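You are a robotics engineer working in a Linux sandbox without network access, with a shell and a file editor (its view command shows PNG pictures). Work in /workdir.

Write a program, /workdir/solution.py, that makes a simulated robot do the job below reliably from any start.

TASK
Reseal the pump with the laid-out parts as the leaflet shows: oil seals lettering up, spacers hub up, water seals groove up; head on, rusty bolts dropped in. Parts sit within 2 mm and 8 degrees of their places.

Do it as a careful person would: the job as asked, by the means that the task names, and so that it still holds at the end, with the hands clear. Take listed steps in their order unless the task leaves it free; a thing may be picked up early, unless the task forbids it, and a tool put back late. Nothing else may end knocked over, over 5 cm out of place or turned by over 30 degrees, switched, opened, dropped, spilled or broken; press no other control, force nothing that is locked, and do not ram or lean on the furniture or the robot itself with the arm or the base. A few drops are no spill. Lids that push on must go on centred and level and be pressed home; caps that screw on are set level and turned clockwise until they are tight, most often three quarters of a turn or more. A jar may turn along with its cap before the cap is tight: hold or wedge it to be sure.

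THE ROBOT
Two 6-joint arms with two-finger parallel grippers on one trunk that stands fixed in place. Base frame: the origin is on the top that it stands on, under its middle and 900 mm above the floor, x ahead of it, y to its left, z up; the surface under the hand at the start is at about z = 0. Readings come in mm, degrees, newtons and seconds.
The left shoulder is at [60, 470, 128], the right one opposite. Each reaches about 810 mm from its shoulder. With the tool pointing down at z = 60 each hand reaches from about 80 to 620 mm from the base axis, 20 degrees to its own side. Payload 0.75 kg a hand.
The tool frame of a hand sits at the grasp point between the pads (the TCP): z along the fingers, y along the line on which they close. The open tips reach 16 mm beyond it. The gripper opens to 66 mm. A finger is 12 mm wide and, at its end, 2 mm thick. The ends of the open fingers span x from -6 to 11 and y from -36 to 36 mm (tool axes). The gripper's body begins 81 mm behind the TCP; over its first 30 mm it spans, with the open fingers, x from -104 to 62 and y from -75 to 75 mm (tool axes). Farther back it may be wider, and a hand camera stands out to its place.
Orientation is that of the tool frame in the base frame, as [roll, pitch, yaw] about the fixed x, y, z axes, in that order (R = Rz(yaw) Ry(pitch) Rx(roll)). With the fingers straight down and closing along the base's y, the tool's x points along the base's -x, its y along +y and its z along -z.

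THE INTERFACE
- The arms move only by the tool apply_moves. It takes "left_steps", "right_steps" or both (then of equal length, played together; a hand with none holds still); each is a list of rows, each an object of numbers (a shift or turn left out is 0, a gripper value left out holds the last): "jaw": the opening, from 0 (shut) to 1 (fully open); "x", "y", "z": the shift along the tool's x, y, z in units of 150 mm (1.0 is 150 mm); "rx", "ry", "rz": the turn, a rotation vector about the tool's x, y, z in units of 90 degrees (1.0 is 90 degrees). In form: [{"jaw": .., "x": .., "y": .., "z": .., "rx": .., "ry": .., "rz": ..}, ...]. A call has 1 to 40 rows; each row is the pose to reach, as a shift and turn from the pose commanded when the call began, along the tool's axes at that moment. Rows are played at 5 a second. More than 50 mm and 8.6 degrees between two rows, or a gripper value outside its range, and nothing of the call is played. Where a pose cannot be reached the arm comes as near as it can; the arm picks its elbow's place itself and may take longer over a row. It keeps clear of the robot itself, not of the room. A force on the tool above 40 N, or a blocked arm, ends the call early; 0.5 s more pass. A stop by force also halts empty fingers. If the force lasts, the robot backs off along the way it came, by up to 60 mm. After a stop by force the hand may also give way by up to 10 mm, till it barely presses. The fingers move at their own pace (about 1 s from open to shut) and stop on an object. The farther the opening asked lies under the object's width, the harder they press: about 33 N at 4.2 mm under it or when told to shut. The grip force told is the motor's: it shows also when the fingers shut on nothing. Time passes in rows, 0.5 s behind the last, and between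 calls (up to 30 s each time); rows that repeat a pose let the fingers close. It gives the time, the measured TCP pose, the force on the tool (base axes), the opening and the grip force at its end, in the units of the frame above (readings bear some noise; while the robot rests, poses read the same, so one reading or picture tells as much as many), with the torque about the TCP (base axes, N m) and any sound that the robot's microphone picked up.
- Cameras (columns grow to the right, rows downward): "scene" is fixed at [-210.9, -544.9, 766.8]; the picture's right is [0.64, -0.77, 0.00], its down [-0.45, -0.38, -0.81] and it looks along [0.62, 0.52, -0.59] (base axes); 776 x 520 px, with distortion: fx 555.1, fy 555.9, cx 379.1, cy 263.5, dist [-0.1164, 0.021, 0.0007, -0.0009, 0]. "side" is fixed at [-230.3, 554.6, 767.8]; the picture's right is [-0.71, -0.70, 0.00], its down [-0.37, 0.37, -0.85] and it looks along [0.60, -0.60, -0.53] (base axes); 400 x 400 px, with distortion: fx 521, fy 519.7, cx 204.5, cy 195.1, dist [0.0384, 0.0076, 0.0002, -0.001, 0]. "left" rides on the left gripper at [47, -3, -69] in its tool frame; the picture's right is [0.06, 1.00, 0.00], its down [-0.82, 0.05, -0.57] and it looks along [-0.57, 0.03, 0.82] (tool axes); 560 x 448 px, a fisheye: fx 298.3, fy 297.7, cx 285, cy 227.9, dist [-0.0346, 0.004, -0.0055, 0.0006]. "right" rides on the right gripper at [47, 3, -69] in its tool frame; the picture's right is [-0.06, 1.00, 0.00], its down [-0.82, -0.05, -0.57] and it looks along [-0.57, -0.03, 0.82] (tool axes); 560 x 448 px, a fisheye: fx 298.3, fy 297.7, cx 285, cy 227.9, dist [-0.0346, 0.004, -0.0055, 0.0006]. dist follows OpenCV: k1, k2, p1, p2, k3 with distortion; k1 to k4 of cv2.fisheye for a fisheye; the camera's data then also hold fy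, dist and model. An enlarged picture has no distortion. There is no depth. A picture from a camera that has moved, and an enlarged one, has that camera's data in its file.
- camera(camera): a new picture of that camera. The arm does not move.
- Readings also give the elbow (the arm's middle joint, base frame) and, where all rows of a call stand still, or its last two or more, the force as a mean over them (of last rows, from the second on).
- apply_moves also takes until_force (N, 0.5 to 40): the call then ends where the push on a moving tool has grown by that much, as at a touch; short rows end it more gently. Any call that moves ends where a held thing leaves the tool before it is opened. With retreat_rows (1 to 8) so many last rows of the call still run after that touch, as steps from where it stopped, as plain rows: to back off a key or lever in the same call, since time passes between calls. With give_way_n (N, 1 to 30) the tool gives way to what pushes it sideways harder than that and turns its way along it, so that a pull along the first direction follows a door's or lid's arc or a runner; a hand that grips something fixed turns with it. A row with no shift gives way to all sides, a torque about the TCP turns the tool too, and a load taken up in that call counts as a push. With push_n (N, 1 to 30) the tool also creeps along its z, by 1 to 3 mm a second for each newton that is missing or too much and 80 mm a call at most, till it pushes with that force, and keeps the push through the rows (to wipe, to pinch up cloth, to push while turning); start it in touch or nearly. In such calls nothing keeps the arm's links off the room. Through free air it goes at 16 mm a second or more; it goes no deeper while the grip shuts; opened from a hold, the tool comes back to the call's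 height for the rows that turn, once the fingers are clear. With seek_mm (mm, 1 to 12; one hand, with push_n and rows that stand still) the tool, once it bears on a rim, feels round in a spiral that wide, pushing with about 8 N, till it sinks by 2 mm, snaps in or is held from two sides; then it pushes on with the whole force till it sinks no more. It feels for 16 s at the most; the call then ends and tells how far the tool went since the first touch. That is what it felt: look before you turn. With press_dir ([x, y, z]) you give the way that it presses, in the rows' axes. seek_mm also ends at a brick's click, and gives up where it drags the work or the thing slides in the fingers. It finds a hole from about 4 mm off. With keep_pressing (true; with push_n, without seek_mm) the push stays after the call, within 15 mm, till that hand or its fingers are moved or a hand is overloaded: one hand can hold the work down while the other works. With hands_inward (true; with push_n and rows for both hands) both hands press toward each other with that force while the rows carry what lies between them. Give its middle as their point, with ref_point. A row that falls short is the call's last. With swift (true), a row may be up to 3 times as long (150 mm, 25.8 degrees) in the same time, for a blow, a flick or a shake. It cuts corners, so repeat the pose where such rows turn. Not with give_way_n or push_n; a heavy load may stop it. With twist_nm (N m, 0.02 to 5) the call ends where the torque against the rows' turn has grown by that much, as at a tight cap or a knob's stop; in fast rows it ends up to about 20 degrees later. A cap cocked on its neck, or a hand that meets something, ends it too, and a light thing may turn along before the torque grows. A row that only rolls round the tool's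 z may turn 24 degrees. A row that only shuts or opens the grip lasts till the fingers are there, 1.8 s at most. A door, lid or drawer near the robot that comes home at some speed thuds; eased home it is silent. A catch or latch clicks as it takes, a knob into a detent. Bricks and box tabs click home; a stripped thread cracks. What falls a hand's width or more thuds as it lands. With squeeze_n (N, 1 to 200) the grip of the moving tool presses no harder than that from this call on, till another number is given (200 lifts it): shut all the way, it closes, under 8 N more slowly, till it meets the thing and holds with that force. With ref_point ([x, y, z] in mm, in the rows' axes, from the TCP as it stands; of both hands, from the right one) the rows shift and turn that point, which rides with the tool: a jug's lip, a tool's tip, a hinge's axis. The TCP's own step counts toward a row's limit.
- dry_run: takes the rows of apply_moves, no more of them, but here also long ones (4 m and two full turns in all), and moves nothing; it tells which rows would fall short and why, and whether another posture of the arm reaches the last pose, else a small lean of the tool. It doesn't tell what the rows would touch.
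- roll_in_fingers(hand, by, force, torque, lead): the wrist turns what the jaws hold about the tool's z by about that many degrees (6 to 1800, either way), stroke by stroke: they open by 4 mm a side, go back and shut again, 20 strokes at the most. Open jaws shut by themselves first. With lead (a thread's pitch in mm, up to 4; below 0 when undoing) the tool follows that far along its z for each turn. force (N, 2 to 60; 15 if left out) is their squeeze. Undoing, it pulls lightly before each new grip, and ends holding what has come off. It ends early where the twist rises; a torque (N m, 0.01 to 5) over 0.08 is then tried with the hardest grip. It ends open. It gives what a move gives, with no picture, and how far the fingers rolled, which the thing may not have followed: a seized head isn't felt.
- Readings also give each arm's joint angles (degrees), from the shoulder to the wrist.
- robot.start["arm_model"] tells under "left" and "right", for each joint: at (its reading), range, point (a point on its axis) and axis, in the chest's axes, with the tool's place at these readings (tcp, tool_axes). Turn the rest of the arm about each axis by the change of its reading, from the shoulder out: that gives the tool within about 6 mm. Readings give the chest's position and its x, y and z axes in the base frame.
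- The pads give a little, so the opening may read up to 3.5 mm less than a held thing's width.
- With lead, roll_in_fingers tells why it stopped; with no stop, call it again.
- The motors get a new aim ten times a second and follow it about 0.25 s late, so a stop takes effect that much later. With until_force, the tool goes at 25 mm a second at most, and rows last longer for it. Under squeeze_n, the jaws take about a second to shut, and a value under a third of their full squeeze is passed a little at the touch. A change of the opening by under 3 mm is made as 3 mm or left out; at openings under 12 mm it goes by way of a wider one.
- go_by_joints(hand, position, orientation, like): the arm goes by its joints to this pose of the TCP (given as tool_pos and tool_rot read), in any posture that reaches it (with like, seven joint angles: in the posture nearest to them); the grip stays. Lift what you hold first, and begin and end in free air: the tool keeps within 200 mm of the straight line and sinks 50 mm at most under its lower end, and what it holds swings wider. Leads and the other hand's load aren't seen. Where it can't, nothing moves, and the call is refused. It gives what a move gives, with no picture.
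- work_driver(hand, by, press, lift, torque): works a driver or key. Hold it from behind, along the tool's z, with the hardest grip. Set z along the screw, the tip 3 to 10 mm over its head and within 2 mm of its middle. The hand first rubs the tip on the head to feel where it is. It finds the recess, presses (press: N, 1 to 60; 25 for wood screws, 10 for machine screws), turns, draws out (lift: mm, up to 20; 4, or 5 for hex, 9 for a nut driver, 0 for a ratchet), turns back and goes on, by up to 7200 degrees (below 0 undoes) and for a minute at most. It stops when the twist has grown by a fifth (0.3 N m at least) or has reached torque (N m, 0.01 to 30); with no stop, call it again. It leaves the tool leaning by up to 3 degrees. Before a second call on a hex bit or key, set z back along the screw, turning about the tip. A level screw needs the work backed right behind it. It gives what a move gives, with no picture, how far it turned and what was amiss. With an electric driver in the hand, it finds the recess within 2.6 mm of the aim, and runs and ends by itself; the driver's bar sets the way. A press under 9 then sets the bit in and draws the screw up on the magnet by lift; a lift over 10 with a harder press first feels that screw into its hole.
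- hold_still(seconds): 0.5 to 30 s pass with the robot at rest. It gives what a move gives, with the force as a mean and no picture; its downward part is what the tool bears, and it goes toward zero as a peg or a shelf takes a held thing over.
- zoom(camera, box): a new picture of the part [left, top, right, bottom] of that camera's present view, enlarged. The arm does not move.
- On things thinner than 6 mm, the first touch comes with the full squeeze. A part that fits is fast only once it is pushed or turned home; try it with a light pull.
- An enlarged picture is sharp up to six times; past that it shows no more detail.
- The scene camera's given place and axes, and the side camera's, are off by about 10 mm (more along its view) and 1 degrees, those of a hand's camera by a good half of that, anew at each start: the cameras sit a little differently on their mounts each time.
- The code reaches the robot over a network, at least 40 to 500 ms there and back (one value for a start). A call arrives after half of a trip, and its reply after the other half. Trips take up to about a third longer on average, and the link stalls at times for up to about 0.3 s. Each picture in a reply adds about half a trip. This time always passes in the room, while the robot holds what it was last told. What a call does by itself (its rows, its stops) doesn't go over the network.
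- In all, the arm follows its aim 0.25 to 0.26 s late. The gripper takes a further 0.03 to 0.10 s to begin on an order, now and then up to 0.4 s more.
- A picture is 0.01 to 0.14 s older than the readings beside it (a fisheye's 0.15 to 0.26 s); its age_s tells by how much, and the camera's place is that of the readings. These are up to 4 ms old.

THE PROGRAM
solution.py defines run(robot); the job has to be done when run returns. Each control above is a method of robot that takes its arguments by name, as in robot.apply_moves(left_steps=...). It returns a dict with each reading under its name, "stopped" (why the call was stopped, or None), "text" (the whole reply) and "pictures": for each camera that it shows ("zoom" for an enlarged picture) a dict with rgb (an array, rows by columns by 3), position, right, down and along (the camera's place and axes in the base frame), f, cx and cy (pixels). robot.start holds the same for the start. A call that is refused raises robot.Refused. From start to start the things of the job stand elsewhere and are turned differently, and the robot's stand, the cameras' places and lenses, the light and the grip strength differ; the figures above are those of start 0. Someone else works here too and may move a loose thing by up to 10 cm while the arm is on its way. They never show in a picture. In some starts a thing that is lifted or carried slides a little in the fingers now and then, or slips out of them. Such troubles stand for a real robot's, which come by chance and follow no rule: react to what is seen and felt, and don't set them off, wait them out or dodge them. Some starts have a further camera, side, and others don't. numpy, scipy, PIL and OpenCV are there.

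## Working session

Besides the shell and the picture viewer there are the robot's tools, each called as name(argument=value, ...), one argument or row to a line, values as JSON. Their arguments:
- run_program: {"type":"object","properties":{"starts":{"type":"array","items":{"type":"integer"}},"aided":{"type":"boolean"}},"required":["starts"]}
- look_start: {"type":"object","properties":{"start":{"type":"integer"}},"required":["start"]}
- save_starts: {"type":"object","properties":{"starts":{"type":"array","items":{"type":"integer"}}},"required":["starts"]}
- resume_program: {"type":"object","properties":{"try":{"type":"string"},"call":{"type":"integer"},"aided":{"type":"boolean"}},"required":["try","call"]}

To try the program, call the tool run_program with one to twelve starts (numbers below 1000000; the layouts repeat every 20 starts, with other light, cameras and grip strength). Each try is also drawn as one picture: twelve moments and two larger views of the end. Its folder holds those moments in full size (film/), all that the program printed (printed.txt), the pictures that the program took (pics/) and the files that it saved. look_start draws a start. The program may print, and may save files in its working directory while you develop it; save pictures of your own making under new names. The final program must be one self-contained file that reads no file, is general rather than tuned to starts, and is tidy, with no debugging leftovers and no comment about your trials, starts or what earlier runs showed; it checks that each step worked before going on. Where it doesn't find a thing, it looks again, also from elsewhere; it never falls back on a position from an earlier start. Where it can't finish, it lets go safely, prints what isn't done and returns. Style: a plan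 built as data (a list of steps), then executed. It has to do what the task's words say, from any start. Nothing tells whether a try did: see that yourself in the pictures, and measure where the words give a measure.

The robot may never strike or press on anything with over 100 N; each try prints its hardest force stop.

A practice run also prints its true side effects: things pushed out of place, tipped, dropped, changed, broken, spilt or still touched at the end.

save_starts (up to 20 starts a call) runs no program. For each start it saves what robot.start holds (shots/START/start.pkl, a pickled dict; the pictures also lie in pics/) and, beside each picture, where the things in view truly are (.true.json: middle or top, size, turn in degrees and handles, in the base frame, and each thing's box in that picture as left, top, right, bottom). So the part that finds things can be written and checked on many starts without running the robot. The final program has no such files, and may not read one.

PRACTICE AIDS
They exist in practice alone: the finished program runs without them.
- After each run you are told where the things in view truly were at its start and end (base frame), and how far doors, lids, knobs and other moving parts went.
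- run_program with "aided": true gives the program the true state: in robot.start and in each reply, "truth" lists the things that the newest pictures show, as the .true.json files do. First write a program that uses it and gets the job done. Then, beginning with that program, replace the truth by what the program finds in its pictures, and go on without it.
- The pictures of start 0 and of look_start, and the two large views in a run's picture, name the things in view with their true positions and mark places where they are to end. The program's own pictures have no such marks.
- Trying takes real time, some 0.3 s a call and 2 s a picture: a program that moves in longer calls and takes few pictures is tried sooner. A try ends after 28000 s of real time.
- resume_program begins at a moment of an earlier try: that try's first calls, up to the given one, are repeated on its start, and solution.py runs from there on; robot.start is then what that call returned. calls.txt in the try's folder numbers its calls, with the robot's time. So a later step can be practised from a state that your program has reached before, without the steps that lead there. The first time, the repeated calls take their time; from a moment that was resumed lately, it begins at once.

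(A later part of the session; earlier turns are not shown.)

run_program(
  starts=[41,62,34,67,36,56,42,35,28,61],
)

```text
start 41: the program ran to its end; ended at 503 s after 207 calls; force stops 0; side effects: none; picture: runs/037_start41/film.png
truly, at the start (base frame, mm): oil seal middle [324.0, -214.0, 2.0], turned -2.0 degrees; oil seal middle [276.0, -209.0, 2.0], turned 106.0 degrees; oil seal middle [318.0, -80.0, 4.0], turned 34.0 degrees; clean brass spacer middle [543.0, -61.0, 4.0], turned -45.0 degrees; clean brass spacer middle [452.0, 40.0, 4.0], turned 134.0 degrees; scuffed brass spacer middle [463.0, -279.0, 4.0], turned 82.0 degrees; water seal middle [217.0, 67.0, 3.0], turned -147.0 degrees; water seal middle [390.0, -218.0, 3.0], turned 125.0 degrees; water seal middle [365.0, 61.0, 3.0], turned -22.0 degrees; brass pump head middle [561.0, 75.0, 24.0], turned 42.0 degrees; rusty bolt middle [475.0, -30.0, 4.0], turned 13.0 degrees; rusty bolt middle [322.0, 21.0, 4.0], turned -4.0 degrees; rusty bolt middle [285.0, -20.0, 4.0], turned -172.0 degrees; rusty bolt middle [227.0, 15.0, 4.0], turned -86.0 degrees; rusty bolt middle [319.0, -133.0, 4.0], turned -80.0 degrees; right pump plunger middle [390.0, 180.0, 84.0], slid to -3.5 (shut -4.0, open 4.0)
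truly, at the end (base frame, mm): oil seal middle [324.0, -214.0, 2.0], turned -2.0 degrees; oil seal middle [276.0, -209.0, 2.0], turned 106.0 degrees; oil seal middle [318.0, -80.0, 4.0], turned 34.0 degrees; clean brass spacer middle [543.0, -61.0, 4.0], turned -45.0 degrees; clean brass spacer middle [452.0, 40.0, 4.0], turned 134.0 degrees; scuffed brass spacer middle [463.0, -279.0, 4.0], turned 82.0 degrees; water seal middle [217.0, 67.0, 3.0], turned -147.0 degrees; water seal middle [390.0, -218.0, 3.0], turned 125.0 degrees; water seal middle [365.0, 61.0, 3.0], turned -22.0 degrees; brass pump head middle [171.0, 142.0, 24.0], turned 33.0 degrees; rusty bolt middle [475.0, -30.0, 4.0], turned 13.0 degrees; rusty bolt middle [322.0, 21.0, 4.0], turned -4.0 degrees; rusty bolt middle [285.0, -20.0, 4.0], turned -172.0 degrees; rusty bolt middle [227.0, 15.0, 4.0], turned -86.0 degrees; rusty bolt middle [319.0, -133.0, 4.0], turned -80.0 degrees; valve plug middle [146.0, 125.0, 51.0], turned 33.0 degrees
truly, parts that move: right pump plunger slides from -4 (shut) to 4 (open) mm: -3.5 at the start, -3.5 to -3.5 on the way, -3.5 at the end; torn carton flap turns from 0 (shut) to 120 (open) degrees: -0 at the start, -0 to -0 on the way, -0 at the end; middle pump plunger slides from -4 (shut) to 4 (open) mm: 3.5 at the start, 3.5 to 3.5 on the way, 3.5 at the end
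grip 20 6/33: 17.1@12 32.8@30 | 4/33: 14.0@19 14.0@37 | 6/37.5: -3.4@14 -3.4@31 | 9/33: 18.0@10 18.0@26

start 62: the program ran to its end; ended at 415 s after 145 calls; force stops 0; side effects: none; picture: runs/037_start62/film.png
truly, at the start (base frame, mm): oil seal middle [329.0, -233.0, 2.0], turned -99.0 degrees; oil seal middle [224.0, -145.0, 2.0], turned 34.0 degrees; oil seal middle [358.0, -76.0, 4.0], turned 111.0 degrees; clean brass spacer middle [393.0, -234.0, 4.0], turned -95.0 degrees; clean brass spacer middle [407.0, 60.0, 4.0], turned 178.0 degrees; scuffed brass spacer middle [296.0, -141.0, 4.0], turned 29.0 degrees; water seal middle [226.0, -193.0, 3.0], turned 178.0 degrees; water seal middle [457.0, 82.0, 3.0], turned -98.0 degrees; water seal middle [363.0, 59.0, 3.0], turned -125.0 degrees; brass pump head middle [544.0, -20.0, 24.0], turned -31.0 degrees; rusty bolt middle [405.0, -74.0, 4.0], turned 22.0 degrees; rusty bolt middle [426.0, -1.0, 4.0], turned -31.0 degrees; rusty bolt middle [286.0, 24.0, 4.0], turned 158.0 degrees; rusty bolt middle [230.0, 16.0, 4.0], turned -96.0 degrees; rusty bolt middle [221.0, -60.0, 4.0], turned -89.0 degrees; right pump plunger middle [390.0, 180.0, 84.0], slid to -3.5 (shut -4.0, open 4.0)
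truly, at the end (base frame, mm): oil seal middle [329.0, -233.0, 2.0], turned -99.0 degrees; oil seal middle [224.0, -145.0, 2.0], turned 34.0 degrees; oil seal middle [358.0, -76.0, 4.0], turned 111.0 degrees; clean brass spacer middle [393.0, -234.0, 4.0], turned -95.0 degrees; clean brass spacer middle [407.0, 60.0, 4.0], turned 178.0 degrees; scuffed brass spacer middle [296.0, -141.0, 4.0], turned 29.0 degrees; water seal middle [226.0, -193.0, 3.0], turned 178.0 degrees; water seal middle [457.0, 82.0, 3.0], turned -98.0 degrees; water seal middle [363.0, 59.0, 3.0], turned -125.0 degrees; brass pump head middle [161.0, -81.0, 25.0], turned 38.0 degrees; rusty bolt middle [405.0, -74.0, 4.0], turned 22.0 degrees; rusty bolt middle [426.0, -1.0, 4.0], turned -31.0 degrees; rusty bolt middle [286.0, 24.0, 4.0], turned 158.0 degrees; rusty bolt middle [238.0, -29.0, 4.0], turned -148.0 degrees; rusty bolt middle [278.0, -106.0, 4.0], turned -83.0 degrees; hex key middle [280.0, 85.0, 3.0], turned -10.0 degrees
truly, parts that move: right pump plunger slides from -4 (shut) to 4 (open) mm: -3.5 at the start, -3.5 to -3.5 on the way, -3.5 at the end; pump hand wheel turns from 0 (shut) to 360 (open) degrees: 0 at the start, 0 to 0 on the way, 0 at the end; torn carton flap turns from 0 (shut) to 120 (open) degrees: -0 at the start, -0 to -0 on the way, -0 at the end; middle pump plunger slides from -4 (shut) to 4 (open) mm: 3.5 at the start, 3.5 to 3.5 on the way, 3.5 at the end; left pump plunger slides from -4 (shut) to 4 (open) mm: -0 at the start, -0 to -0 on the way, -0 at the end
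grip 20 6/33: 15.5@17 15.5@39 | 4/33: 20.2@21 20.2@43 | 6/37.5: LEFT

start 34: the program crashed; ended at 209 s after 83 calls; force stops 0; side effects: none; picture: runs/037_start34/film.png
truly, at the start (base frame, mm): oil seal middle [411.0, 182.0, 2.0], turned 56.0 degrees; oil seal middle [261.0, -119.0, 2.0], turned -174.0 degrees; oil seal middle [375.0, 43.0, 2.0], turned 27.0 degrees; clean brass spacer middle [533.0, -103.0, 4.0], turned 34.0 degrees; clean brass spacer middle [414.0, 129.0, 4.0], turned 133.0 degrees; scuffed brass spacer middle [561.0, -17.0, 4.0], turned -92.0 degrees; water seal middle [275.0, -162.0, 3.0], turned -40.0 degrees; water seal middle [223.0, -29.0, 3.0], turned 101.0 degrees; water seal middle [533.0, 112.0, 3.0], turned -82.0 degrees; brass pump head middle [543.0, 186.0, 24.0], turned -174.0 degrees; rusty bolt middle [510.0, 36.0, 4.0], turned 25.0 degrees; rusty bolt middle [480.0, 107.0, 4.0], turned 17.0 degrees; rusty bolt middle [271.0, 123.0, 4.0], turned 179.0 degrees; rusty bolt middle [227.0, 120.0, 4.0], turned -96.0 degrees; rusty bolt middle [217.0, 47.0, 4.0], turned -66.0 degrees; middle pump plunger middle [390.0, 310.0, 91.0], slid to 3.5 (shut -4.0, open 4.0)
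truly, at the end (base frame, mm): oil seal middle [411.0, 182.0, 2.0], turned 56.0 degrees; oil seal middle [261.0, -119.0, 2.0], turned -174.0 degrees; oil seal middle [375.0, 43.0, 2.0], turned 27.0 degrees; clean brass spacer middle [533.0, -103.0, 4.0], turned 34.0 degrees; clean brass spacer middle [414.0, 129.0, 4.0], turned 133.0 degrees; scuffed brass spacer middle [561.0, -17.0, 4.0], turned -92.0 degrees; water seal middle [275.0, -162.0, 3.0], turned -40.0 degrees; water seal middle [223.0, -29.0, 3.0], turned 101.0 degrees; water seal middle [533.0, 112.0, 3.0], turned -82.0 degrees; brass pump head middle [273.0, 86.0, 29.0], turned -118.0 degrees; rusty bolt middle [510.0, 36.0, 4.0], turned 25.0 degrees; rusty bolt middle [480.0, 107.0, 4.0], turned 17.0 degrees; rusty bolt middle [262.0, 139.0, 4.0], turned -98.0 degrees; rusty bolt middle [227.0, 120.0, 4.0], turned -96.0 degrees; rusty bolt middle [223.0, 170.0, 4.0], turned -26.0 degrees; right pump plunger middle [390.0, 280.0, 84.0], slid to -3.5 (shut -4.0, open 4.0)
truly, parts that move: middle pump plunger slides from -4 (shut) to 4 (open) mm: 3.5 at the start, 3.5 to 3.5 on the way, 3.5 at the end; left pump plunger slides from -4 (shut) to 4 (open) mm: -0 at the start, -0 to -0 on the way, -0 at the end; torn carton flap turns from 0 (shut) to 120 (open) degrees: -0 at the start, -0 to -0 on the way, -0 at the end; right pump plunger slides from -4 (shut) to 4 (open) mm: -3.5 at the start, -3.5 to -3.5 on the way, -3.5 at the end
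Traceback (most recent call last):
  File "solution.py", line 32, in run
    print('grip %.0f'%f,' | '.join(out))
                      ^
UnboundLocalError: cannot access local variable 'f' where it is not associated with a value

start 67: the program ran to its end; ended at 470 s after 182 calls; force stops 0; side effects: none; picture: runs/037_start67/film.png
truly, at the start (base frame, mm): oil seal middle [427.0, -263.0, 2.0], turned -118.0 degrees; oil seal middle [306.0, -250.0, 2.0], turned -25.0 degrees; oil seal middle [455.0, 58.0, 2.0], turned -33.0 degrees; clean brass spacer middle [403.0, -4.0, 4.0], turned -16.0 degrees; clean brass spacer middle [247.0, -211.0, 4.0], turned -30.0 degrees; scuffed brass spacer middle [367.0, 62.0, 4.0], turned -169.0 degrees; water seal middle [302.0, -72.0, 4.0], turned 129.0 degrees; water seal middle [471.0, 7.0, 3.0], turned -169.0 degrees; water seal middle [538.0, -92.0, 3.0], turned 92.0 degrees; brass pump head middle [543.0, 47.0, 24.0], turned 80.0 degrees; rusty bolt middle [476.0, -52.0, 4.0], turned 22.0 degrees; rusty bolt middle [307.0, 35.0, 4.0], turned -10.0 degrees; rusty bolt middle [293.0, -22.0, 4.0], turned -166.0 degrees; rusty bolt middle [242.0, 10.0, 4.0], turned -94.0 degrees; rusty bolt middle [228.0, -53.0, 4.0], turned -85.0 degrees; right pump plunger middle [390.0, 180.0, 84.0], slid to -3.5 (shut -4.0, open 4.0)
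truly, at the end (base frame, mm): oil seal middle [427.0, -263.0, 2.0], turned -118.0 degrees; oil seal middle [306.0, -250.0, 2.0], turned -25.0 degrees; oil seal middle [455.0, 58.0, 2.0], turned -33.0 degrees; clean brass spacer middle [403.0, -4.0, 4.0], turned -16.0 degrees; clean brass spacer middle [247.0, -211.0, 4.0], turned -30.0 degrees; scuffed brass spacer middle [367.0, 62.0, 4.0], turned -169.0 degrees; water seal middle [302.0, -72.0, 4.0], turned 129.0 degrees; water seal middle [471.0, 7.0, 3.0], turned -169.0 degrees; water seal middle [538.0, -92.0, 3.0], turned 92.0 degrees; brass pump head middle [165.0, 57.0, 24.0], turned -37.0 degrees; rusty bolt middle [476.0, -52.0, 4.0], turned 22.0 degrees; rusty bolt middle [307.0, 35.0, 4.0], turned -10.0 degrees; rusty bolt middle [293.0, -22.0, 4.0], turned -166.0 degrees; rusty bolt middle [242.0, 10.0, 4.0], turned -94.0 degrees; rusty bolt middle [228.0, -53.0, 4.0], turned -85.0 degrees; valve plug middle [165.0, 57.0, 51.0], turned -37.0 degrees
truly, parts that move: right pump plunger slides from -4 (shut) to 4 (open) mm: -3.5 at the start, -3.5 to -3.5 on the way, -3.5 at the end; torn carton flap turns from 0 (shut) to 120 (open) degrees: -0 at the start, -0 to -0 on the way, -0 at the end; middle pump plunger slides from -4 (shut) to 4 (open) mm: 3.5 at the start, 3.5 to 3.5 on the way, 3.5 at the end; left pump plunger slides from -4 (shut) to 4 (open) mm: -0 at the start, -0 to -0 on the way, -0 at the end
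grip 21 6/33: 11.5@10 17.5@26 | 4/33: 14.1@14 16.9@29 | 6/37.5: 9.7@10 15.3@26 | 9/33: 11.4@8 16.5@24 | 13/33: 11.3@8 16.1@24 | 99/33: 9.8@6 16.1@21

start 36: the program ran to its end; ended at 509 s after 200 calls; force stops 1, the hardest at 40 N; side effects: none; picture: runs/037_start36/film.png
truly, at the start (base frame, mm): oil seal middle [437.0, -51.0, 2.0], turned -37.0 degrees; oil seal middle [513.0, 76.0, 2.0], turned -78.0 degrees; oil seal middle [217.0, -161.0, 2.0], turned -88.0 degrees; clean brass spacer middle [424.0, 70.0, 4.0], turned 20.0 degrees; clean brass spacer middle [342.0, -73.0, 6.0], turned 33.0 degrees; scuffed brass spacer middle [333.0, -248.0, 4.0], turned -93.0 degrees; water seal middle [474.0, 89.0, 3.0], turned -177.0 degrees; water seal middle [268.0, -159.0, 3.0], turned -65.0 degrees; water seal middle [369.0, 80.0, 3.0], turned -98.0 degrees; brass pump head middle [567.0, -40.0, 24.0], turned 170.0 degrees; rusty bolt middle [435.0, -15.0, 4.0], turned 1.0 degrees; rusty bolt middle [368.0, 11.0, 4.0], turned 4.0 degrees; rusty bolt middle [305.0, 19.0, 4.0], turned -178.0 degrees; rusty bolt middle [240.0, 20.0, 4.0], turned -75.0 degrees; rusty bolt middle [221.0, -52.0, 4.0], turned -94.0 degrees; middle pump plunger middle [390.0, 210.0, 91.0], slid to 3.5 (shut -4.0, open 4.0)
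truly, at the end (base frame, mm): oil seal middle [437.0, -51.0, 2.0], turned -37.0 degrees; oil seal middle [513.0, 76.0, 2.0], turned -78.0 degrees; oil seal middle [217.0, -161.0, 2.0], turned -88.0 degrees; clean brass spacer middle [424.0, 70.0, 4.0], turned 20.0 degrees; clean brass spacer middle [342.0, -73.0, 6.0], turned 33.0 degrees; scuffed brass spacer middle [333.0, -248.0, 4.0], turned -93.0 degrees; water seal middle [474.0, 89.0, 3.0], turned -177.0 degrees; water seal middle [268.0, -159.0, 3.0], turned -65.0 degrees; water seal middle [369.0, 80.0, 3.0], turned -98.0 degrees; brass pump head middle [154.0, 61.0, 24.0], turned 115.0 degrees; rusty bolt middle [435.0, -15.0, 4.0], turned 1.0 degrees; rusty bolt middle [368.0, 11.0, 4.0], turned 4.0 degrees; rusty bolt middle [305.0, 19.0, 4.0], turned -178.0 degrees; rusty bolt middle [240.0, 20.0, 4.0], turned -75.0 degrees; rusty bolt middle [221.0, -52.0, 4.0], turned -94.0 degrees; valve plug middle [154.0, 61.0, 51.0], turned 115.0 degrees
truly, parts that move: middle pump plunger slides from -4 (shut) to 4 (open) mm: 3.5 at the start, 3.5 to 3.5 on the way, 3.5 at the end; pump hand wheel turns from 0 (shut) to 360 (open) degrees: 0 at the start, 0 to 0 on the way, 0 at the end; torn carton flap turns from 0 (shut) to 120 (open) degrees: -0 at the start, -0 to -0 on the way, -0 at the end; left pump plunger slides from -4 (shut) to 4 (open) mm: -0 at the start, -0 to -0 on the way, -0 at the end; right pump plunger slides from -4 (shut) to 4 (open) mm: -3.5 at the start, -3.5 to -3.5 on the way, -3.5 at the end
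grip 20 6/33: 15.3@15 18.3@34 | 4/33: 12.6@20 14.5@38 | 6/37.5: 9.9@15 11.5@34 | 9/33: 13.7@12 17.3@32 | 13/33: 14.0@12 17.8@31 | 99/33: 11.4@10 15.8@29

start 56: the program ran to its end; ended at 431 s after 197 calls; force stops 5, the hardest at 40 N; side effects: none; picture: runs/037_start56/film.png
truly, at the start (base frame, mm): oil seal middle [437.0, -51.0, 2.0], turned -37.0 degrees; oil seal middle [513.0, 76.0, 2.0], turned -78.0 degrees; oil seal middle [217.0, -161.0, 2.0], turned -88.0 degrees; clean brass spacer middle [424.0, 70.0, 4.0], turned 20.0 degrees; clean brass spacer middle [342.0, -73.0, 6.0], turned 33.0 degrees; scuffed brass spacer middle [333.0, -248.0, 4.0], turned -93.0 degrees; water seal middle [474.0, 89.0, 3.0], turned -177.0 degrees; water seal middle [268.0, -159.0, 3.0], turned -65.0 degrees; water seal middle [369.0, 80.0, 3.0], turned -98.0 degrees; brass pump head middle [567.0, -40.0, 24.0], turned 170.0 degrees; rusty bolt middle [435.0, -15.0, 4.0], turned 1.0 degrees; rusty bolt middle [368.0, 11.0, 4.0], turned 4.0 degrees; rusty bolt middle [305.0, 19.0, 4.0], turned -178.0 degrees; rusty bolt middle [240.0, 20.0, 4.0], turned -75.0 degrees; rusty bolt middle [221.0, -52.0, 4.0], turned -94.0 degrees; right pump plunger middle [390.0, 180.0, 84.0], slid to -3.5 (shut -4.0, open 4.0)
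truly, at the end (base frame, mm): oil seal middle [437.0, -51.0, 2.0], turned -37.0 degrees; oil seal middle [513.0, 76.0, 2.0], turned -78.0 degrees; oil seal middle [217.0, -161.0, 2.0], turned -88.0 degrees; clean brass spacer middle [424.0, 70.0, 4.0], turned 20.0 degrees; clean brass spacer middle [342.0, -73.0, 6.0], turned 33.0 degrees; scuffed brass spacer middle [333.0, -248.0, 4.0], turned -93.0 degrees; water seal middle [474.0, 89.0, 3.0], turned -177.0 degrees; water seal middle [268.0, -159.0, 3.0], turned -65.0 degrees; water seal middle [369.0, 80.0, 3.0], turned -98.0 degrees; brass pump head middle [154.0, 54.0, 24.0], turned 105.0 degrees; rusty bolt middle [435.0, -15.0, 4.0], turned 1.0 degrees; rusty bolt middle [368.0, 11.0, 4.0], turned 4.0 degrees; rusty bolt middle [305.0, 19.0, 4.0], turned -178.0 degrees; rusty bolt middle [240.0, 20.0, 4.0], turned -75.0 degrees; rusty bolt middle [221.0, -52.0, 4.0], turned -94.0 degrees; middle pump plunger middle [390.0, 210.0, 91.0], slid to 3.5 (shut -4.0, open 4.0)
truly, parts that move: right pump plunger slides from -4 (shut) to 4 (open) mm: -3.5 at the start, -3.5 to -3.5 on the way, -3.5 at the end; torn carton flap turns from 0 (shut) to 120 (open) degrees: -0 at the start, -0 to -0 on the way, -0 at the end; left pump plunger slides from -4 (shut) to 4 (open) mm: -0 at the start, -0 to -0 on the way, -0 at the end; middle pump plunger slides from -4 (shut) to 4 (open) mm: 3.5 at the start, 3.5 to 3.5 on the way, 3.5 at the end
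grip 22 6/33: LEFT | 4/33: LEFT | 6/37.5: LEFT | 9/33: LEFT | 13/33: LEFT | 99/33: LEFT

start 42: the program ran to its end; ended at 610 s after 203 calls; force stops 0; side effects: none; picture: runs/037_start42/film.png
truly, at the start (base frame, mm): oil seal middle [329.0, -233.0, 2.0], turned -99.0 degrees; oil seal middle [224.0, -145.0, 2.0], turned 34.0 degrees; oil seal middle [358.0, -76.0, 4.0], turned 111.0 degrees; clean brass spacer middle [393.0, -234.0, 4.0], turned -95.0 degrees; clean brass spacer middle [407.0, 60.0, 4.0], turned 178.0 degrees; scuffed brass spacer middle [296.0, -141.0, 4.0], turned 29.0 degrees; water seal middle [226.0, -193.0, 3.0], turned 178.0 degrees; water seal middle [457.0, 82.0, 3.0], turned -98.0 degrees; water seal middle [363.0, 59.0, 3.0], turned -125.0 degrees; brass pump head middle [544.0, -20.0, 24.0], turned -31.0 degrees; rusty bolt middle [405.0, -74.0, 4.0], turned 22.0 degrees; rusty bolt middle [426.0, -1.0, 4.0], turned -31.0 degrees; rusty bolt middle [286.0, 24.0, 4.0], turned 158.0 degrees; rusty bolt middle [230.0, 16.0, 4.0], turned -96.0 degrees; rusty bolt middle [221.0, -60.0, 4.0], turned -89.0 degrees; right pump plunger middle [390.0, 180.0, 84.0], slid to -3.5 (shut -4.0, open 4.0)
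truly, at the end (base frame, mm): oil seal middle [329.0, -233.0, 2.0], turned -99.0 degrees; oil seal middle [224.0, -145.0, 2.0], turned 34.0 degrees; oil seal middle [358.0, -76.0, 4.0], turned 111.0 degrees; clean brass spacer middle [393.0, -234.0, 4.0], turned -95.0 degrees; clean brass spacer middle [407.0, 60.0, 4.0], turned 178.0 degrees; scuffed brass spacer middle [296.0, -141.0, 4.0], turned 29.0 degrees; water seal middle [226.0, -193.0, 3.0], turned 178.0 degrees; water seal middle [457.0, 82.0, 3.0], turned -98.0 degrees; water seal middle [363.0, 59.0, 3.0], turned -125.0 degrees; brass pump head middle [184.0, 81.0, 24.0], turned 80.0 degrees; rusty bolt middle [405.0, -74.0, 4.0], turned 22.0 degrees; rusty bolt middle [426.0, -1.0, 4.0], turned -31.0 degrees; rusty bolt middle [286.0, 24.0, 4.0], turned 158.0 degrees; rusty bolt middle [230.0, 16.0, 4.0], turned -96.0 degrees; rusty bolt middle [221.0, -60.0, 4.0], turned -89.0 degrees; valve plug middle [184.0, 81.0, 51.0], turned 80.0 degrees
truly, parts that move: right pump plunger slides from -4 (shut) to 4 (open) mm: -3.5 at the start, -3.5 to -3.5 on the way, -3.5 at the end; pump hand wheel turns from 0 (shut) to 360 (open) degrees: 0 at the start, 0 to 0 on the way, 0 at the end; torn carton flap turns from 0 (shut) to 120 (open) degrees: -0 at the start, -0 to -0 on the way, -0 at the end; left pump plunger slides from -4 (shut) to 4 (open) mm: -0 at the start, -0 to -0 on the way, -0 at the end; middle pump plunger slides from -4 (shut) to 4 (open) mm: 3.5 at the start, 3.5 to 3.5 on the way, 3.5 at the end
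grip 22 6/33: 13.0@17 13.3@39 | 4/33: 15.7@22 16.7@44 | 6/37.5: 8.6@16 9.8@38 | 9/33: 13.1@14 15.1@37 | 13/33: 12.7@14 14.8@36 | 99/33: 11.5@12 15.2@34

start 35: the program ran to its end; ended at 386 s after 144 calls; force stops 0; side effects: none; picture: runs/037_start35/film.png
truly, at the start (base frame, mm): oil seal middle [223.0, -113.0, 2.0], turned -62.0 degrees; oil seal middle [395.0, 8.0, 2.0], turned -83.0 degrees; oil seal middle [523.0, -62.0, 2.0], turned 7.0 degrees; clean brass spacer middle [288.0, -80.0, 6.0], turned -49.0 degrees; clean brass spacer middle [245.0, -161.0, 4.0], turned 160.0 degrees; scuffed brass spacer middle [388.0, 69.0, 4.0], turned -89.0 degrees; water seal middle [347.0, -79.0, 4.0], turned 169.0 degrees; water seal middle [539.0, 78.0, 3.0], turned 138.0 degrees; water seal middle [479.0, 94.0, 3.0], turned 81.0 degrees; brass pump head middle [534.0, 11.0, 24.0], turned -4.0 degrees; rusty bolt middle [396.0, -32.0, 4.0], turned 5.0 degrees; rusty bolt middle [310.0, 20.0, 4.0], turned -3.0 degrees; rusty bolt middle [276.0, -22.0, 4.0], turned -178.0 degrees; rusty bolt middle [260.0, 22.0, 4.0], turned -87.0 degrees; rusty bolt middle [212.0, 4.0, 4.0], turned -97.0 degrees; right pump plunger middle [390.0, 180.0, 84.0], slid to -3.5 (shut -4.0, open 4.0)
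truly, at the end (base frame, mm): oil seal middle [223.0, -113.0, 2.0], turned -62.0 degrees; oil seal middle [395.0, 8.0, 2.0], turned -83.0 degrees; oil seal middle [523.0, -62.0, 2.0], turned 7.0 degrees; clean brass spacer middle [288.0, -80.0, 6.0], turned -49.0 degrees; clean brass spacer middle [245.0, -161.0, 4.0], turned 160.0 degrees; scuffed brass spacer middle [388.0, 69.0, 4.0], turned -89.0 degrees; water seal middle [347.0, -79.0, 4.0], turned 169.0 degrees; water seal middle [539.0, 78.0, 3.0], turned 138.0 degrees; water seal middle [479.0, 94.0, 3.0], turned 81.0 degrees; brass pump head middle [374.0, 215.0, 115.0], turned -112.0 degrees; rusty bolt middle [396.0, -32.0, 4.0], turned 5.0 degrees; rusty bolt middle [310.0, 20.0, 4.0], turned -3.0 degrees; rusty bolt middle [276.0, -22.0, 4.0], turned -178.0 degrees; rusty bolt middle [260.0, 22.0, 4.0], turned -87.0 degrees; rusty bolt middle [212.0, 4.0, 4.0], turned -97.0 degrees; hex key middle [280.0, 85.0, 3.0], turned -10.0 degrees
truly, parts that move: right pump plunger slides from -4 (shut) to 4 (open) mm: -3.5 at the start, -3.5 to -3.5 on the way, -3.5 at the end; torn carton flap turns from 0 (shut) to 120 (open) degrees: -0 at the start, -0 to -0 on the way, -0 at the end; left pump plunger slides from -4 (shut) to 4 (open) mm: -0 at the start, -0 to -0 on the way, -0 at the end; middle pump plunger slides from -4 (shut) to 4 (open) mm: 3.5 at the start, 3.5 to 3.5 on the way, 3.5 at the end
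grip 24 6/33: 16.4@17 16.6@39 | 4/33: 14.0@23 22.3@45 | 6/37.5: 10.5@17

start 28: the program ran to its end; ended at 526 s after 197 calls; force stops 1, the hardest at 40 N; side effects: none; picture: runs/037_start28/film.png
truly, at the start (base frame, mm): oil seal middle [471.0, 186.0, 2.0], turned 75.0 degrees; oil seal middle [554.0, 6.0, 2.0], turned -28.0 degrees; oil seal middle [399.0, -120.0, 2.0], turned -103.0 degrees; clean brass spacer middle [268.0, 127.0, 4.0], turned -87.0 degrees; clean brass spacer middle [401.0, 112.0, 4.0], turned 98.0 degrees; scuffed brass spacer middle [561.0, 195.0, 4.0], turned -43.0 degrees; water seal middle [311.0, -42.0, 3.0], turned -63.0 degrees; water seal middle [264.0, 55.0, 3.0], turned -101.0 degrees; water seal middle [344.0, -104.0, 3.0], turned 137.0 degrees; brass pump head middle [509.0, 113.0, 24.0], turned 2.0 degrees; rusty bolt middle [494.0, 25.0, 4.0], turned 12.0 degrees; rusty bolt middle [329.0, 116.0, 4.0], turned -2.0 degrees; rusty bolt middle [270.0, 90.0, 4.0], turned 180.0 degrees; rusty bolt middle [219.0, 115.0, 4.0], turned -93.0 degrees; rusty bolt middle [222.0, 24.0, 4.0], turned -100.0 degrees; press ram middle [550.0, -410.0, 208.0], slid to -0.0 (shut 0.0, open 50.0)
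truly, at the end (base frame, mm): oil seal middle [471.0, 186.0, 2.0], turned 75.0 degrees; oil seal middle [554.0, 6.0, 2.0], turned -28.0 degrees; oil seal middle [399.0, -120.0, 2.0], turned -103.0 degrees; clean brass spacer middle [268.0, 127.0, 4.0], turned -87.0 degrees; clean brass spacer middle [401.0, 112.0, 4.0], turned 98.0 degrees; scuffed brass spacer middle [561.0, 195.0, 4.0], turned -43.0 degrees; water seal middle [311.0, -42.0, 3.0], turned -63.0 degrees; water seal middle [264.0, 55.0, 3.0], turned -101.0 degrees; water seal middle [344.0, -104.0, 3.0], turned 137.0 degrees; brass pump head middle [149.0, 83.0, 24.0], turned 89.0 degrees; rusty bolt middle [494.0, 25.0, 4.0], turned 12.0 degrees; rusty bolt middle [329.0, 116.0, 4.0], turned -2.0 degrees; rusty bolt middle [270.0, 90.0, 4.0], turned 180.0 degrees; rusty bolt middle [219.0, 115.0, 4.0], turned -93.0 degrees; rusty bolt middle [222.0, 24.0, 4.0], turned -100.0 degrees; valve plug middle [149.0, 83.0, 51.0], turned 89.0 degrees
truly, parts that move: press ram slides from 0 (shut) to 50 (open) mm: -0 at the start, -0 to -0 on the way, -0 at the end; torn carton flap turns from 0 (shut) to 120 (open) degrees: -0 at the start, -0 to -0 on the way, -0 at the end; left pump plunger slides from -4 (shut) to 4 (open) mm: -0 at the start, -0 to -0 on the way, -0 at the end; right pump plunger slides from -4 (shut) to 4 (open) mm: -3.5 at the start, -3.5 to -3.5 on the way, -3.5 at the end; middle pump plunger slides from -4 (shut) to 4 (open) mm: 3.5 at the start, 3.5 to 3.5 on the way, 3.5 at the end
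grip 25 6/33: 10.8@16 12.8@36 | 4/33: 11.5@21 13.1@41 | 6/37.5: 6.3@16 8.3@36 | 9/33: 11.8@14 14.8@34 | 13/33: 10.6@13 13.4@34 | 99/33: 9.1@11 12.5@32

start 61: the program ran to its end; ended at 579 s after 212 calls; force stops 0; side effects: none; picture: runs/037_start61/film.png
truly, at the start (base frame, mm): oil seal middle [324.0, -214.0, 2.0], turned -2.0 degrees; oil seal middle [276.0, -209.0, 2.0], turned 106.0 degrees; oil seal middle [318.0, -80.0, 4.0], turned 34.0 degrees; clean brass spacer middle [543.0, -61.0, 4.0], turned -45.0 degrees; clean brass spacer middle [452.0, 40.0, 4.0], turned 134.0 degrees; scuffed brass spacer middle [463.0, -279.0, 4.0], turned 82.0 degrees; water seal middle [217.0, 67.0, 3.0], turned -147.0 degrees; water seal middle [390.0, -218.0, 3.0], turned 125.0 degrees; water seal middle [365.0, 61.0, 3.0], turned -22.0 degrees; brass pump head middle [561.0, 75.0, 24.0], turned 42.0 degrees; rusty bolt middle [475.0, -30.0, 4.0], turned 13.0 degrees; rusty bolt middle [322.0, 21.0, 4.0], turned -4.0 degrees; rusty bolt middle [285.0, -20.0, 4.0], turned -172.0 degrees; rusty bolt middle [227.0, 15.0, 4.0], turned -86.0 degrees; rusty bolt middle [319.0, -133.0, 4.0], turned -80.0 degrees; right pump plunger middle [390.0, 180.0, 84.0], slid to -3.5 (shut -4.0, open 4.0)
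truly, at the end (base frame, mm): oil seal middle [324.0, -214.0, 2.0], turned -2.0 degrees; oil seal middle [276.0, -209.0, 2.0], turned 106.0 degrees; oil seal middle [318.0, -80.0, 4.0], turned 34.0 degrees; clean brass spacer middle [543.0, -61.0, 4.0], turned -45.0 degrees; clean brass spacer middle [452.0, 40.0, 4.0], turned 134.0 degrees; scuffed brass spacer middle [463.0, -279.0, 4.0], turned 82.0 degrees; water seal middle [217.0, 67.0, 3.0], turned -147.0 degrees; water seal middle [390.0, -218.0, 3.0], turned 125.0 degrees; water seal middle [365.0, 61.0, 3.0], turned -22.0 degrees; brass pump head middle [170.0, 118.0, 24.0], turned 43.0 degrees; rusty bolt middle [475.0, -30.0, 4.0], turned 13.0 degrees; rusty bolt middle [322.0, 21.0, 4.0], turned -4.0 degrees; rusty bolt middle [285.0, -20.0, 4.0], turned -172.0 degrees; rusty bolt middle [227.0, 15.0, 4.0], turned -86.0 degrees; rusty bolt middle [319.0, -133.0, 4.0], turned -80.0 degrees; valve plug middle [170.0, 118.0, 51.0], turned 43.0 degrees
truly, parts that move: right pump plunger slides from -4 (shut) to 4 (open) mm: -3.5 at the start, -3.5 to -3.5 on the way, -3.5 at the end; pump hand wheel turns from 0 (shut) to 360 (open) degrees: 0 at the start, 0 to 0 on the way, 0 at the end; torn carton flap turns from 0 (shut) to 120 (open) degrees: -0 at the start, -0 to -0 on the way, -0 at the end; middle pump plunger slides from -4 (shut) to 4 (open) mm: 3.5 at the start, 3.5 to 3.5 on the way, 3.5 at the end
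grip 26 6/33: 8.2@13 10.7@32 | 4/33: 8.7@16 10.8@35 | 6/37.5: 5.8@14 7.6@33 | 9/33: 8.3@11 13.2@30 | 13/33: 7.6@10 11.7@30 | 99/33: 6.5@8 11.2@28
```

```bash
cd /workdir; for s in 34 56 62; do echo == $s; sed -n '/stock/,$p' runs/037_start$s/out.txt | grep -v "round tower\|^\[[0-9]*\] stock" | cut -c1-170 | head -44; done; grep -c "NO CLEAR" runs/037*/out.txt
```

```text
== 34
[64] head [541.06 182.46   2.32] [-1.44 -2.04  1.54] -84.52 0.97 46.48 [1.00 1.00 1.00 1.00 1.00 0.94 0.97]
[64] hop left 26 -44 120 [ 37.92  33.76  78.65 -25.74  50.56  55.65]
[71] took head left 25.40 [0.35 1.05 1.37] 21.40 178.90
[72] lifted 27.92 [ 37.79  33.79  73.31 -24.19  54.94  53.22] [-12.40 10.00 -12.30] 25.40
[74] STOPPED stopped in row 33 (left hand): the held thing left the tool; the commanded pose is now the measured one
[76] swung [248.19  74.49  45.42] [ 73.92  32.59  72.51 -21.08  95.17 143.69] [1.30 -2.20 -6.60] 0.00
[81] head [559.6  172.95   2.04] [18.55 -9.51 -0.27] -79.69 0.10 10.25 [0.00 0.00 0.15 0.27 0.21 0.08 0.10]
[83] head [556.06 176.95   2.85] [15.   -5.52  0.53] -79.30 0.04 2.74 [0.13 0.00 0.00 0.00 0.06 0.03 0.05]
[83] Traceback (most recent call last):
  File "solution.py", line 14, in run
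    known=w.find_head(part); g=w.carrying_grasp(part) if known else None
  File "/tmp/sol_48598798.py", line 2217, in find_head
    raise Lost("the head is not where it stood")
sol.Lost: the head is not where it stood

== 56
[63] head [565.76 -33.58   0.17] [ 1.26 -0.08  1.14] -99.46 0.96 13.78 [1.00 1.00 0.00 0.00 0.00 0.96 0.92]
[63] hop right 26 44 -90 [ 43.68  56.76  36.11 -14.15  64.94  55.16]
[70] took head right 28.90 [-0.89 -2.1   5.05] 22.00 155.40
[71] STOPPED stopped in row 12 (right hand): the force on the tool passed its limit at 40 N (the readings are from after the stop); the commanded pose is now the measured
[73] lifted 10.51 [ 43.82  57.14  34.36 -14.12  65.73  54.39] [-9.40 -9.00 -14.90] 25.20
[74] STOPPED stopped in row 10 (right hand): the force on the tool passed its limit at 40 N (the readings are from after the stop); the commanded pose is now the measured
[76] lifted 13.71 [ 43.81  57.69  32.42 -13.24  67.61  53.52] [-7.80 -7.30 -15.40] 25.20
[77] STOPPED stopped in row 9 (right hand): the force on the tool passed its limit at 40 N (the readings are from after the stop); the commanded pose is now the measured 
[79] lifted 16.95 [ 43.83  57.8   31.43 -12.54  68.77  52.93] [11.20 11.40 -12.50] 25.20
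[80] lifted 32.39 [ 43.83  58.17  27.91 -11.88  71.01  52.04] [-12.00 -11.90 -14.70] 25.20
[83] swung [151.94  68.19  44.72] [ 87.67  57.28  27.51 -23.31 109.73 135.59] [0.80 15.60 -6.50] 25.20
[84] STOPPED stopped in row 5 (right hand): the force on the tool passed its limit at 40 N (the readings are from after the stop); the commanded pose is now the measured 
[86] set down 34.24 [ 87.69  57.59  28.76 -22.4  108.84 135.95] [1.40 24.90 -10.80] 25.20 184.80
[87] STOPPED stopped in row 3 (right hand): the force on the tool passed its limit at 40 N (the readings are from after the stop); the commanded pose is now the measured 
[89] set down 16.77 [ 87.7   57.99  31.36 -21.56 107.32 136.41] [0.40 -7.00 -16.20] 25.20 187.80
[90] set down 4.81 [ 87.69  57.    35.47 -21.24 103.77 136.73] [1.10 20.40 7.70] 25.50 190.90
[91] set down 4.49 [ 87.69  56.25  36.94 -21.35 102.49 136.72] [-0.40 21.30 8.90] 25.80 192.70
[96] head [147.32  63.58  -0.36] [ 0.51 -1.14 -0.53] -148.52 0.99 46.00 [1.00 1.00 1.00 1.00 1.00 0.98 1.00]
[104] took head left 27.50 [ 0.01 -0.52 -2.1 ] 21.70 218.30
[105] STOPPED stopped in row 12 (left hand): the held thing left the tool; the commanded pose is now the measured one
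[109] TRIAL 6 33 21.70 [] 0.00
[114] head [142.44  63.66   0.73] [-4.88  0.09  1.09] -146.43 0.99 48.00 [1.00 1.00 1.00 1.00 1.00 0.99 0.97]
[119] took head left 27.20 [-1.34  0.16 -1.21] 21.80 255.10
[120] STOPPED stopped in row 16 (left hand): the held thing left the tool; the commanded pose is now the measured one
[124] TRIAL 4 33 21.80 [] 0.00
[129] head [141.18  62.85  -0.06] [-1.26 -0.81 -0.8 ] -146.42 0.98 48.00 [1.00 1.00 1.00 1.00 1.00 0.97 0.99]
[139] took head left 26.50 [ 0.92 -0.22  1.72] 22.10 302.90
[140] STOPPED stopped in row 12 (left hand): the held thing left the tool; the commanded pose is now the measured one
[144] TRIAL 6 37.50 22.10 [] 0.00
[149] head [140.05  61.22   0.62] [-1.13 -1.63  0.68] -147.22 0.99 38.70 [1.00 1.00 1.00 1.00 1.00 0.98 0.99]
[158] took head left 26.90 [-0.42  0.04 -1.69] 21.50 345.10
[159] STOPPED stopped in row 10 (left hand): the held thing left the tool; the commanded pose is now the measured one
[163] TRIAL 9 33 21.50 [] 0.00
[168] head [139.13  60.11   0.76] [-0.92 -1.12  0.14] -146.61 0.98 48.00 [1.00 1.00 1.00 1.00 1.00 0.97 0.97]
[175] took head left 27.90 [-1.68  0.23 -0.57] 21.70 382.00
[176] STOPPED stopped in row 8 (left hand): the held thing left the tool; the commanded pose is now the measured one
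[180] TRIAL 13 33 21.70 [] 0.00
[185] head [138.53  58.24   0.89] [-0.6  -1.87  0.12] -148.02 0.98 48.00 [1.00 1.00 1.00 1.00 1.00 0.96 0.99]
[190] took head left 27.90 [-1.17 -0.03 -0.2 ] 22.00 415.40
[191] STOPPED stopped in row 7 (left hand): the held thing left the tool; the commanded pose is now the measured one
[194] TRIAL 99 33 22.00 [] 0.00
== 62
[63] head [545.19 -20.16   3.18] [-1.31 -0.66  2.07] 59.19 0.92 24.00 [0.00 0.00 1.00 1.00 1.00 0.89 0.86]
[63] hop left 26 -32 140 [ 50.21  47.69  62.13 -31.8   28.31  40.57]
[75] took head left 25.80 [0.41 0.29 1.23] 19.70 194.30
[76] lifted 31.09 [ 50.13  47.59  57.12 -28.63  31.44  35.96] [-16.00 20.60 -9.60] 25.30
[79] swung [181.53  81.54  38.78] [ 82.05  47.64  57.   -22.39 122.15 155.88] [1.50 -11.00 -14.00] 25.00
[80] set down 14.11 [ 82.24  48.96  58.74 -21.91 119.2  157.69] [-2.00 -0.90 17.40] 25.00 215.60
[81] set down 11.77 [ 82.58  49.02  59.19 -22.51 118.61 158.59] [-0.20 -10.00 13.20] 25.20 218.30
[86] head [184.13  83.91   2.94] [ 2.4   2.75 -0.24] 173.65 0.41 1.34 [0.16 0.44 0.02 1.00 0.30 0.53 0.25]
[88] head [184.19  80.43   3.3 ] [ 2.45 -0.73  0.12] 173.25 0.49 20.03 [0.39 1.00 0.22 0.13 0.00 0.61 0.32]
[94] took head left 25.80 [-0.7  -2.65  0.11] 20.10 247.80
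[97] head in hand [  0.26  -0.5  -15.64] [ 1.51  0.27 -0.2 ] 0.42 25.00 264.60
[101] head in hand [ 0.32 -0.3   0.22] [ 0.34  0.13 -0.13] 0.35 25.00 286.70
[101] TRIAL 6 33 20.10 [15.5@17 15.5@39] 25.00
[107] head [183.03  79.18   0.85] [-1.16 -1.25 -2.45] -178.43 0.99 38.00 [1.00 1.00 1.00 1.00 1.00 0.98 0.99]
[113] took head left 27.50 [-0.25  0.36 -0.17] 20.10 312.20
[117] head in hand [ -0.73  -0.42 -20.29] [ 1.66 -0.57  0.97] 0.43 25.00 333.50
[121] head in hand [ 0.4  -0.26  2.7 ] [1.65 0.16 0.86] 0.37 25.00 355.50
[121] TRIAL 4 33 20.10 [20.2@21 20.2@43] 25.00
[127] head [188.79  79.94   0.54] [ 5.76  0.76 -0.31] -169.62 0.98 48.00 [1.00 1.00 1.00 1.00 1.00 0.97 0.96]
[133] took head left 25.30 [-0.28  0.24 -1.79] 19.70 380.90
[135] STOPPED stopped in row 14 (left hand): the held thing left the tool; the commanded pose is now the measured one
[138] TRIAL 6 37.50 19.70 [] 0.00
[143] head [195.05  98.04   1.38] [ 6.26 18.1   0.83] -163.81 0.12 8.78 [0.06 0.00 0.00 0.00 0.18 0.21 0.12]
[145] head [179.76  90.72   0.75] [-9.03 10.78  0.21] -167.58 0.06 15.60 [0.08 0.01 0.02 0.00 0.00 0.05 0.14]
[145] Traceback (most recent call last):
  File "solution.py", line 14, in run
    known=w.find_head(part); g=w.carrying_grasp(part) if known else None
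  File "/tmp/sol_76545749.py", line 2217, in find_head
    raise Lost("the head is not where it stood")
sol.Lost: the head is not where it stood

runs/037_start28/out.txt:0
runs/037_start34/out.txt:0
runs/037_start35/out.txt:0
runs/037_start36/out.txt:0
runs/037_start41/out.txt:0
runs/037_start42/out.txt:0
runs/037_start56/out.txt:0
runs/037_start61/out.txt:0
runs/037_start62/out.txt:0
runs/037_start67/out.txt:0
```

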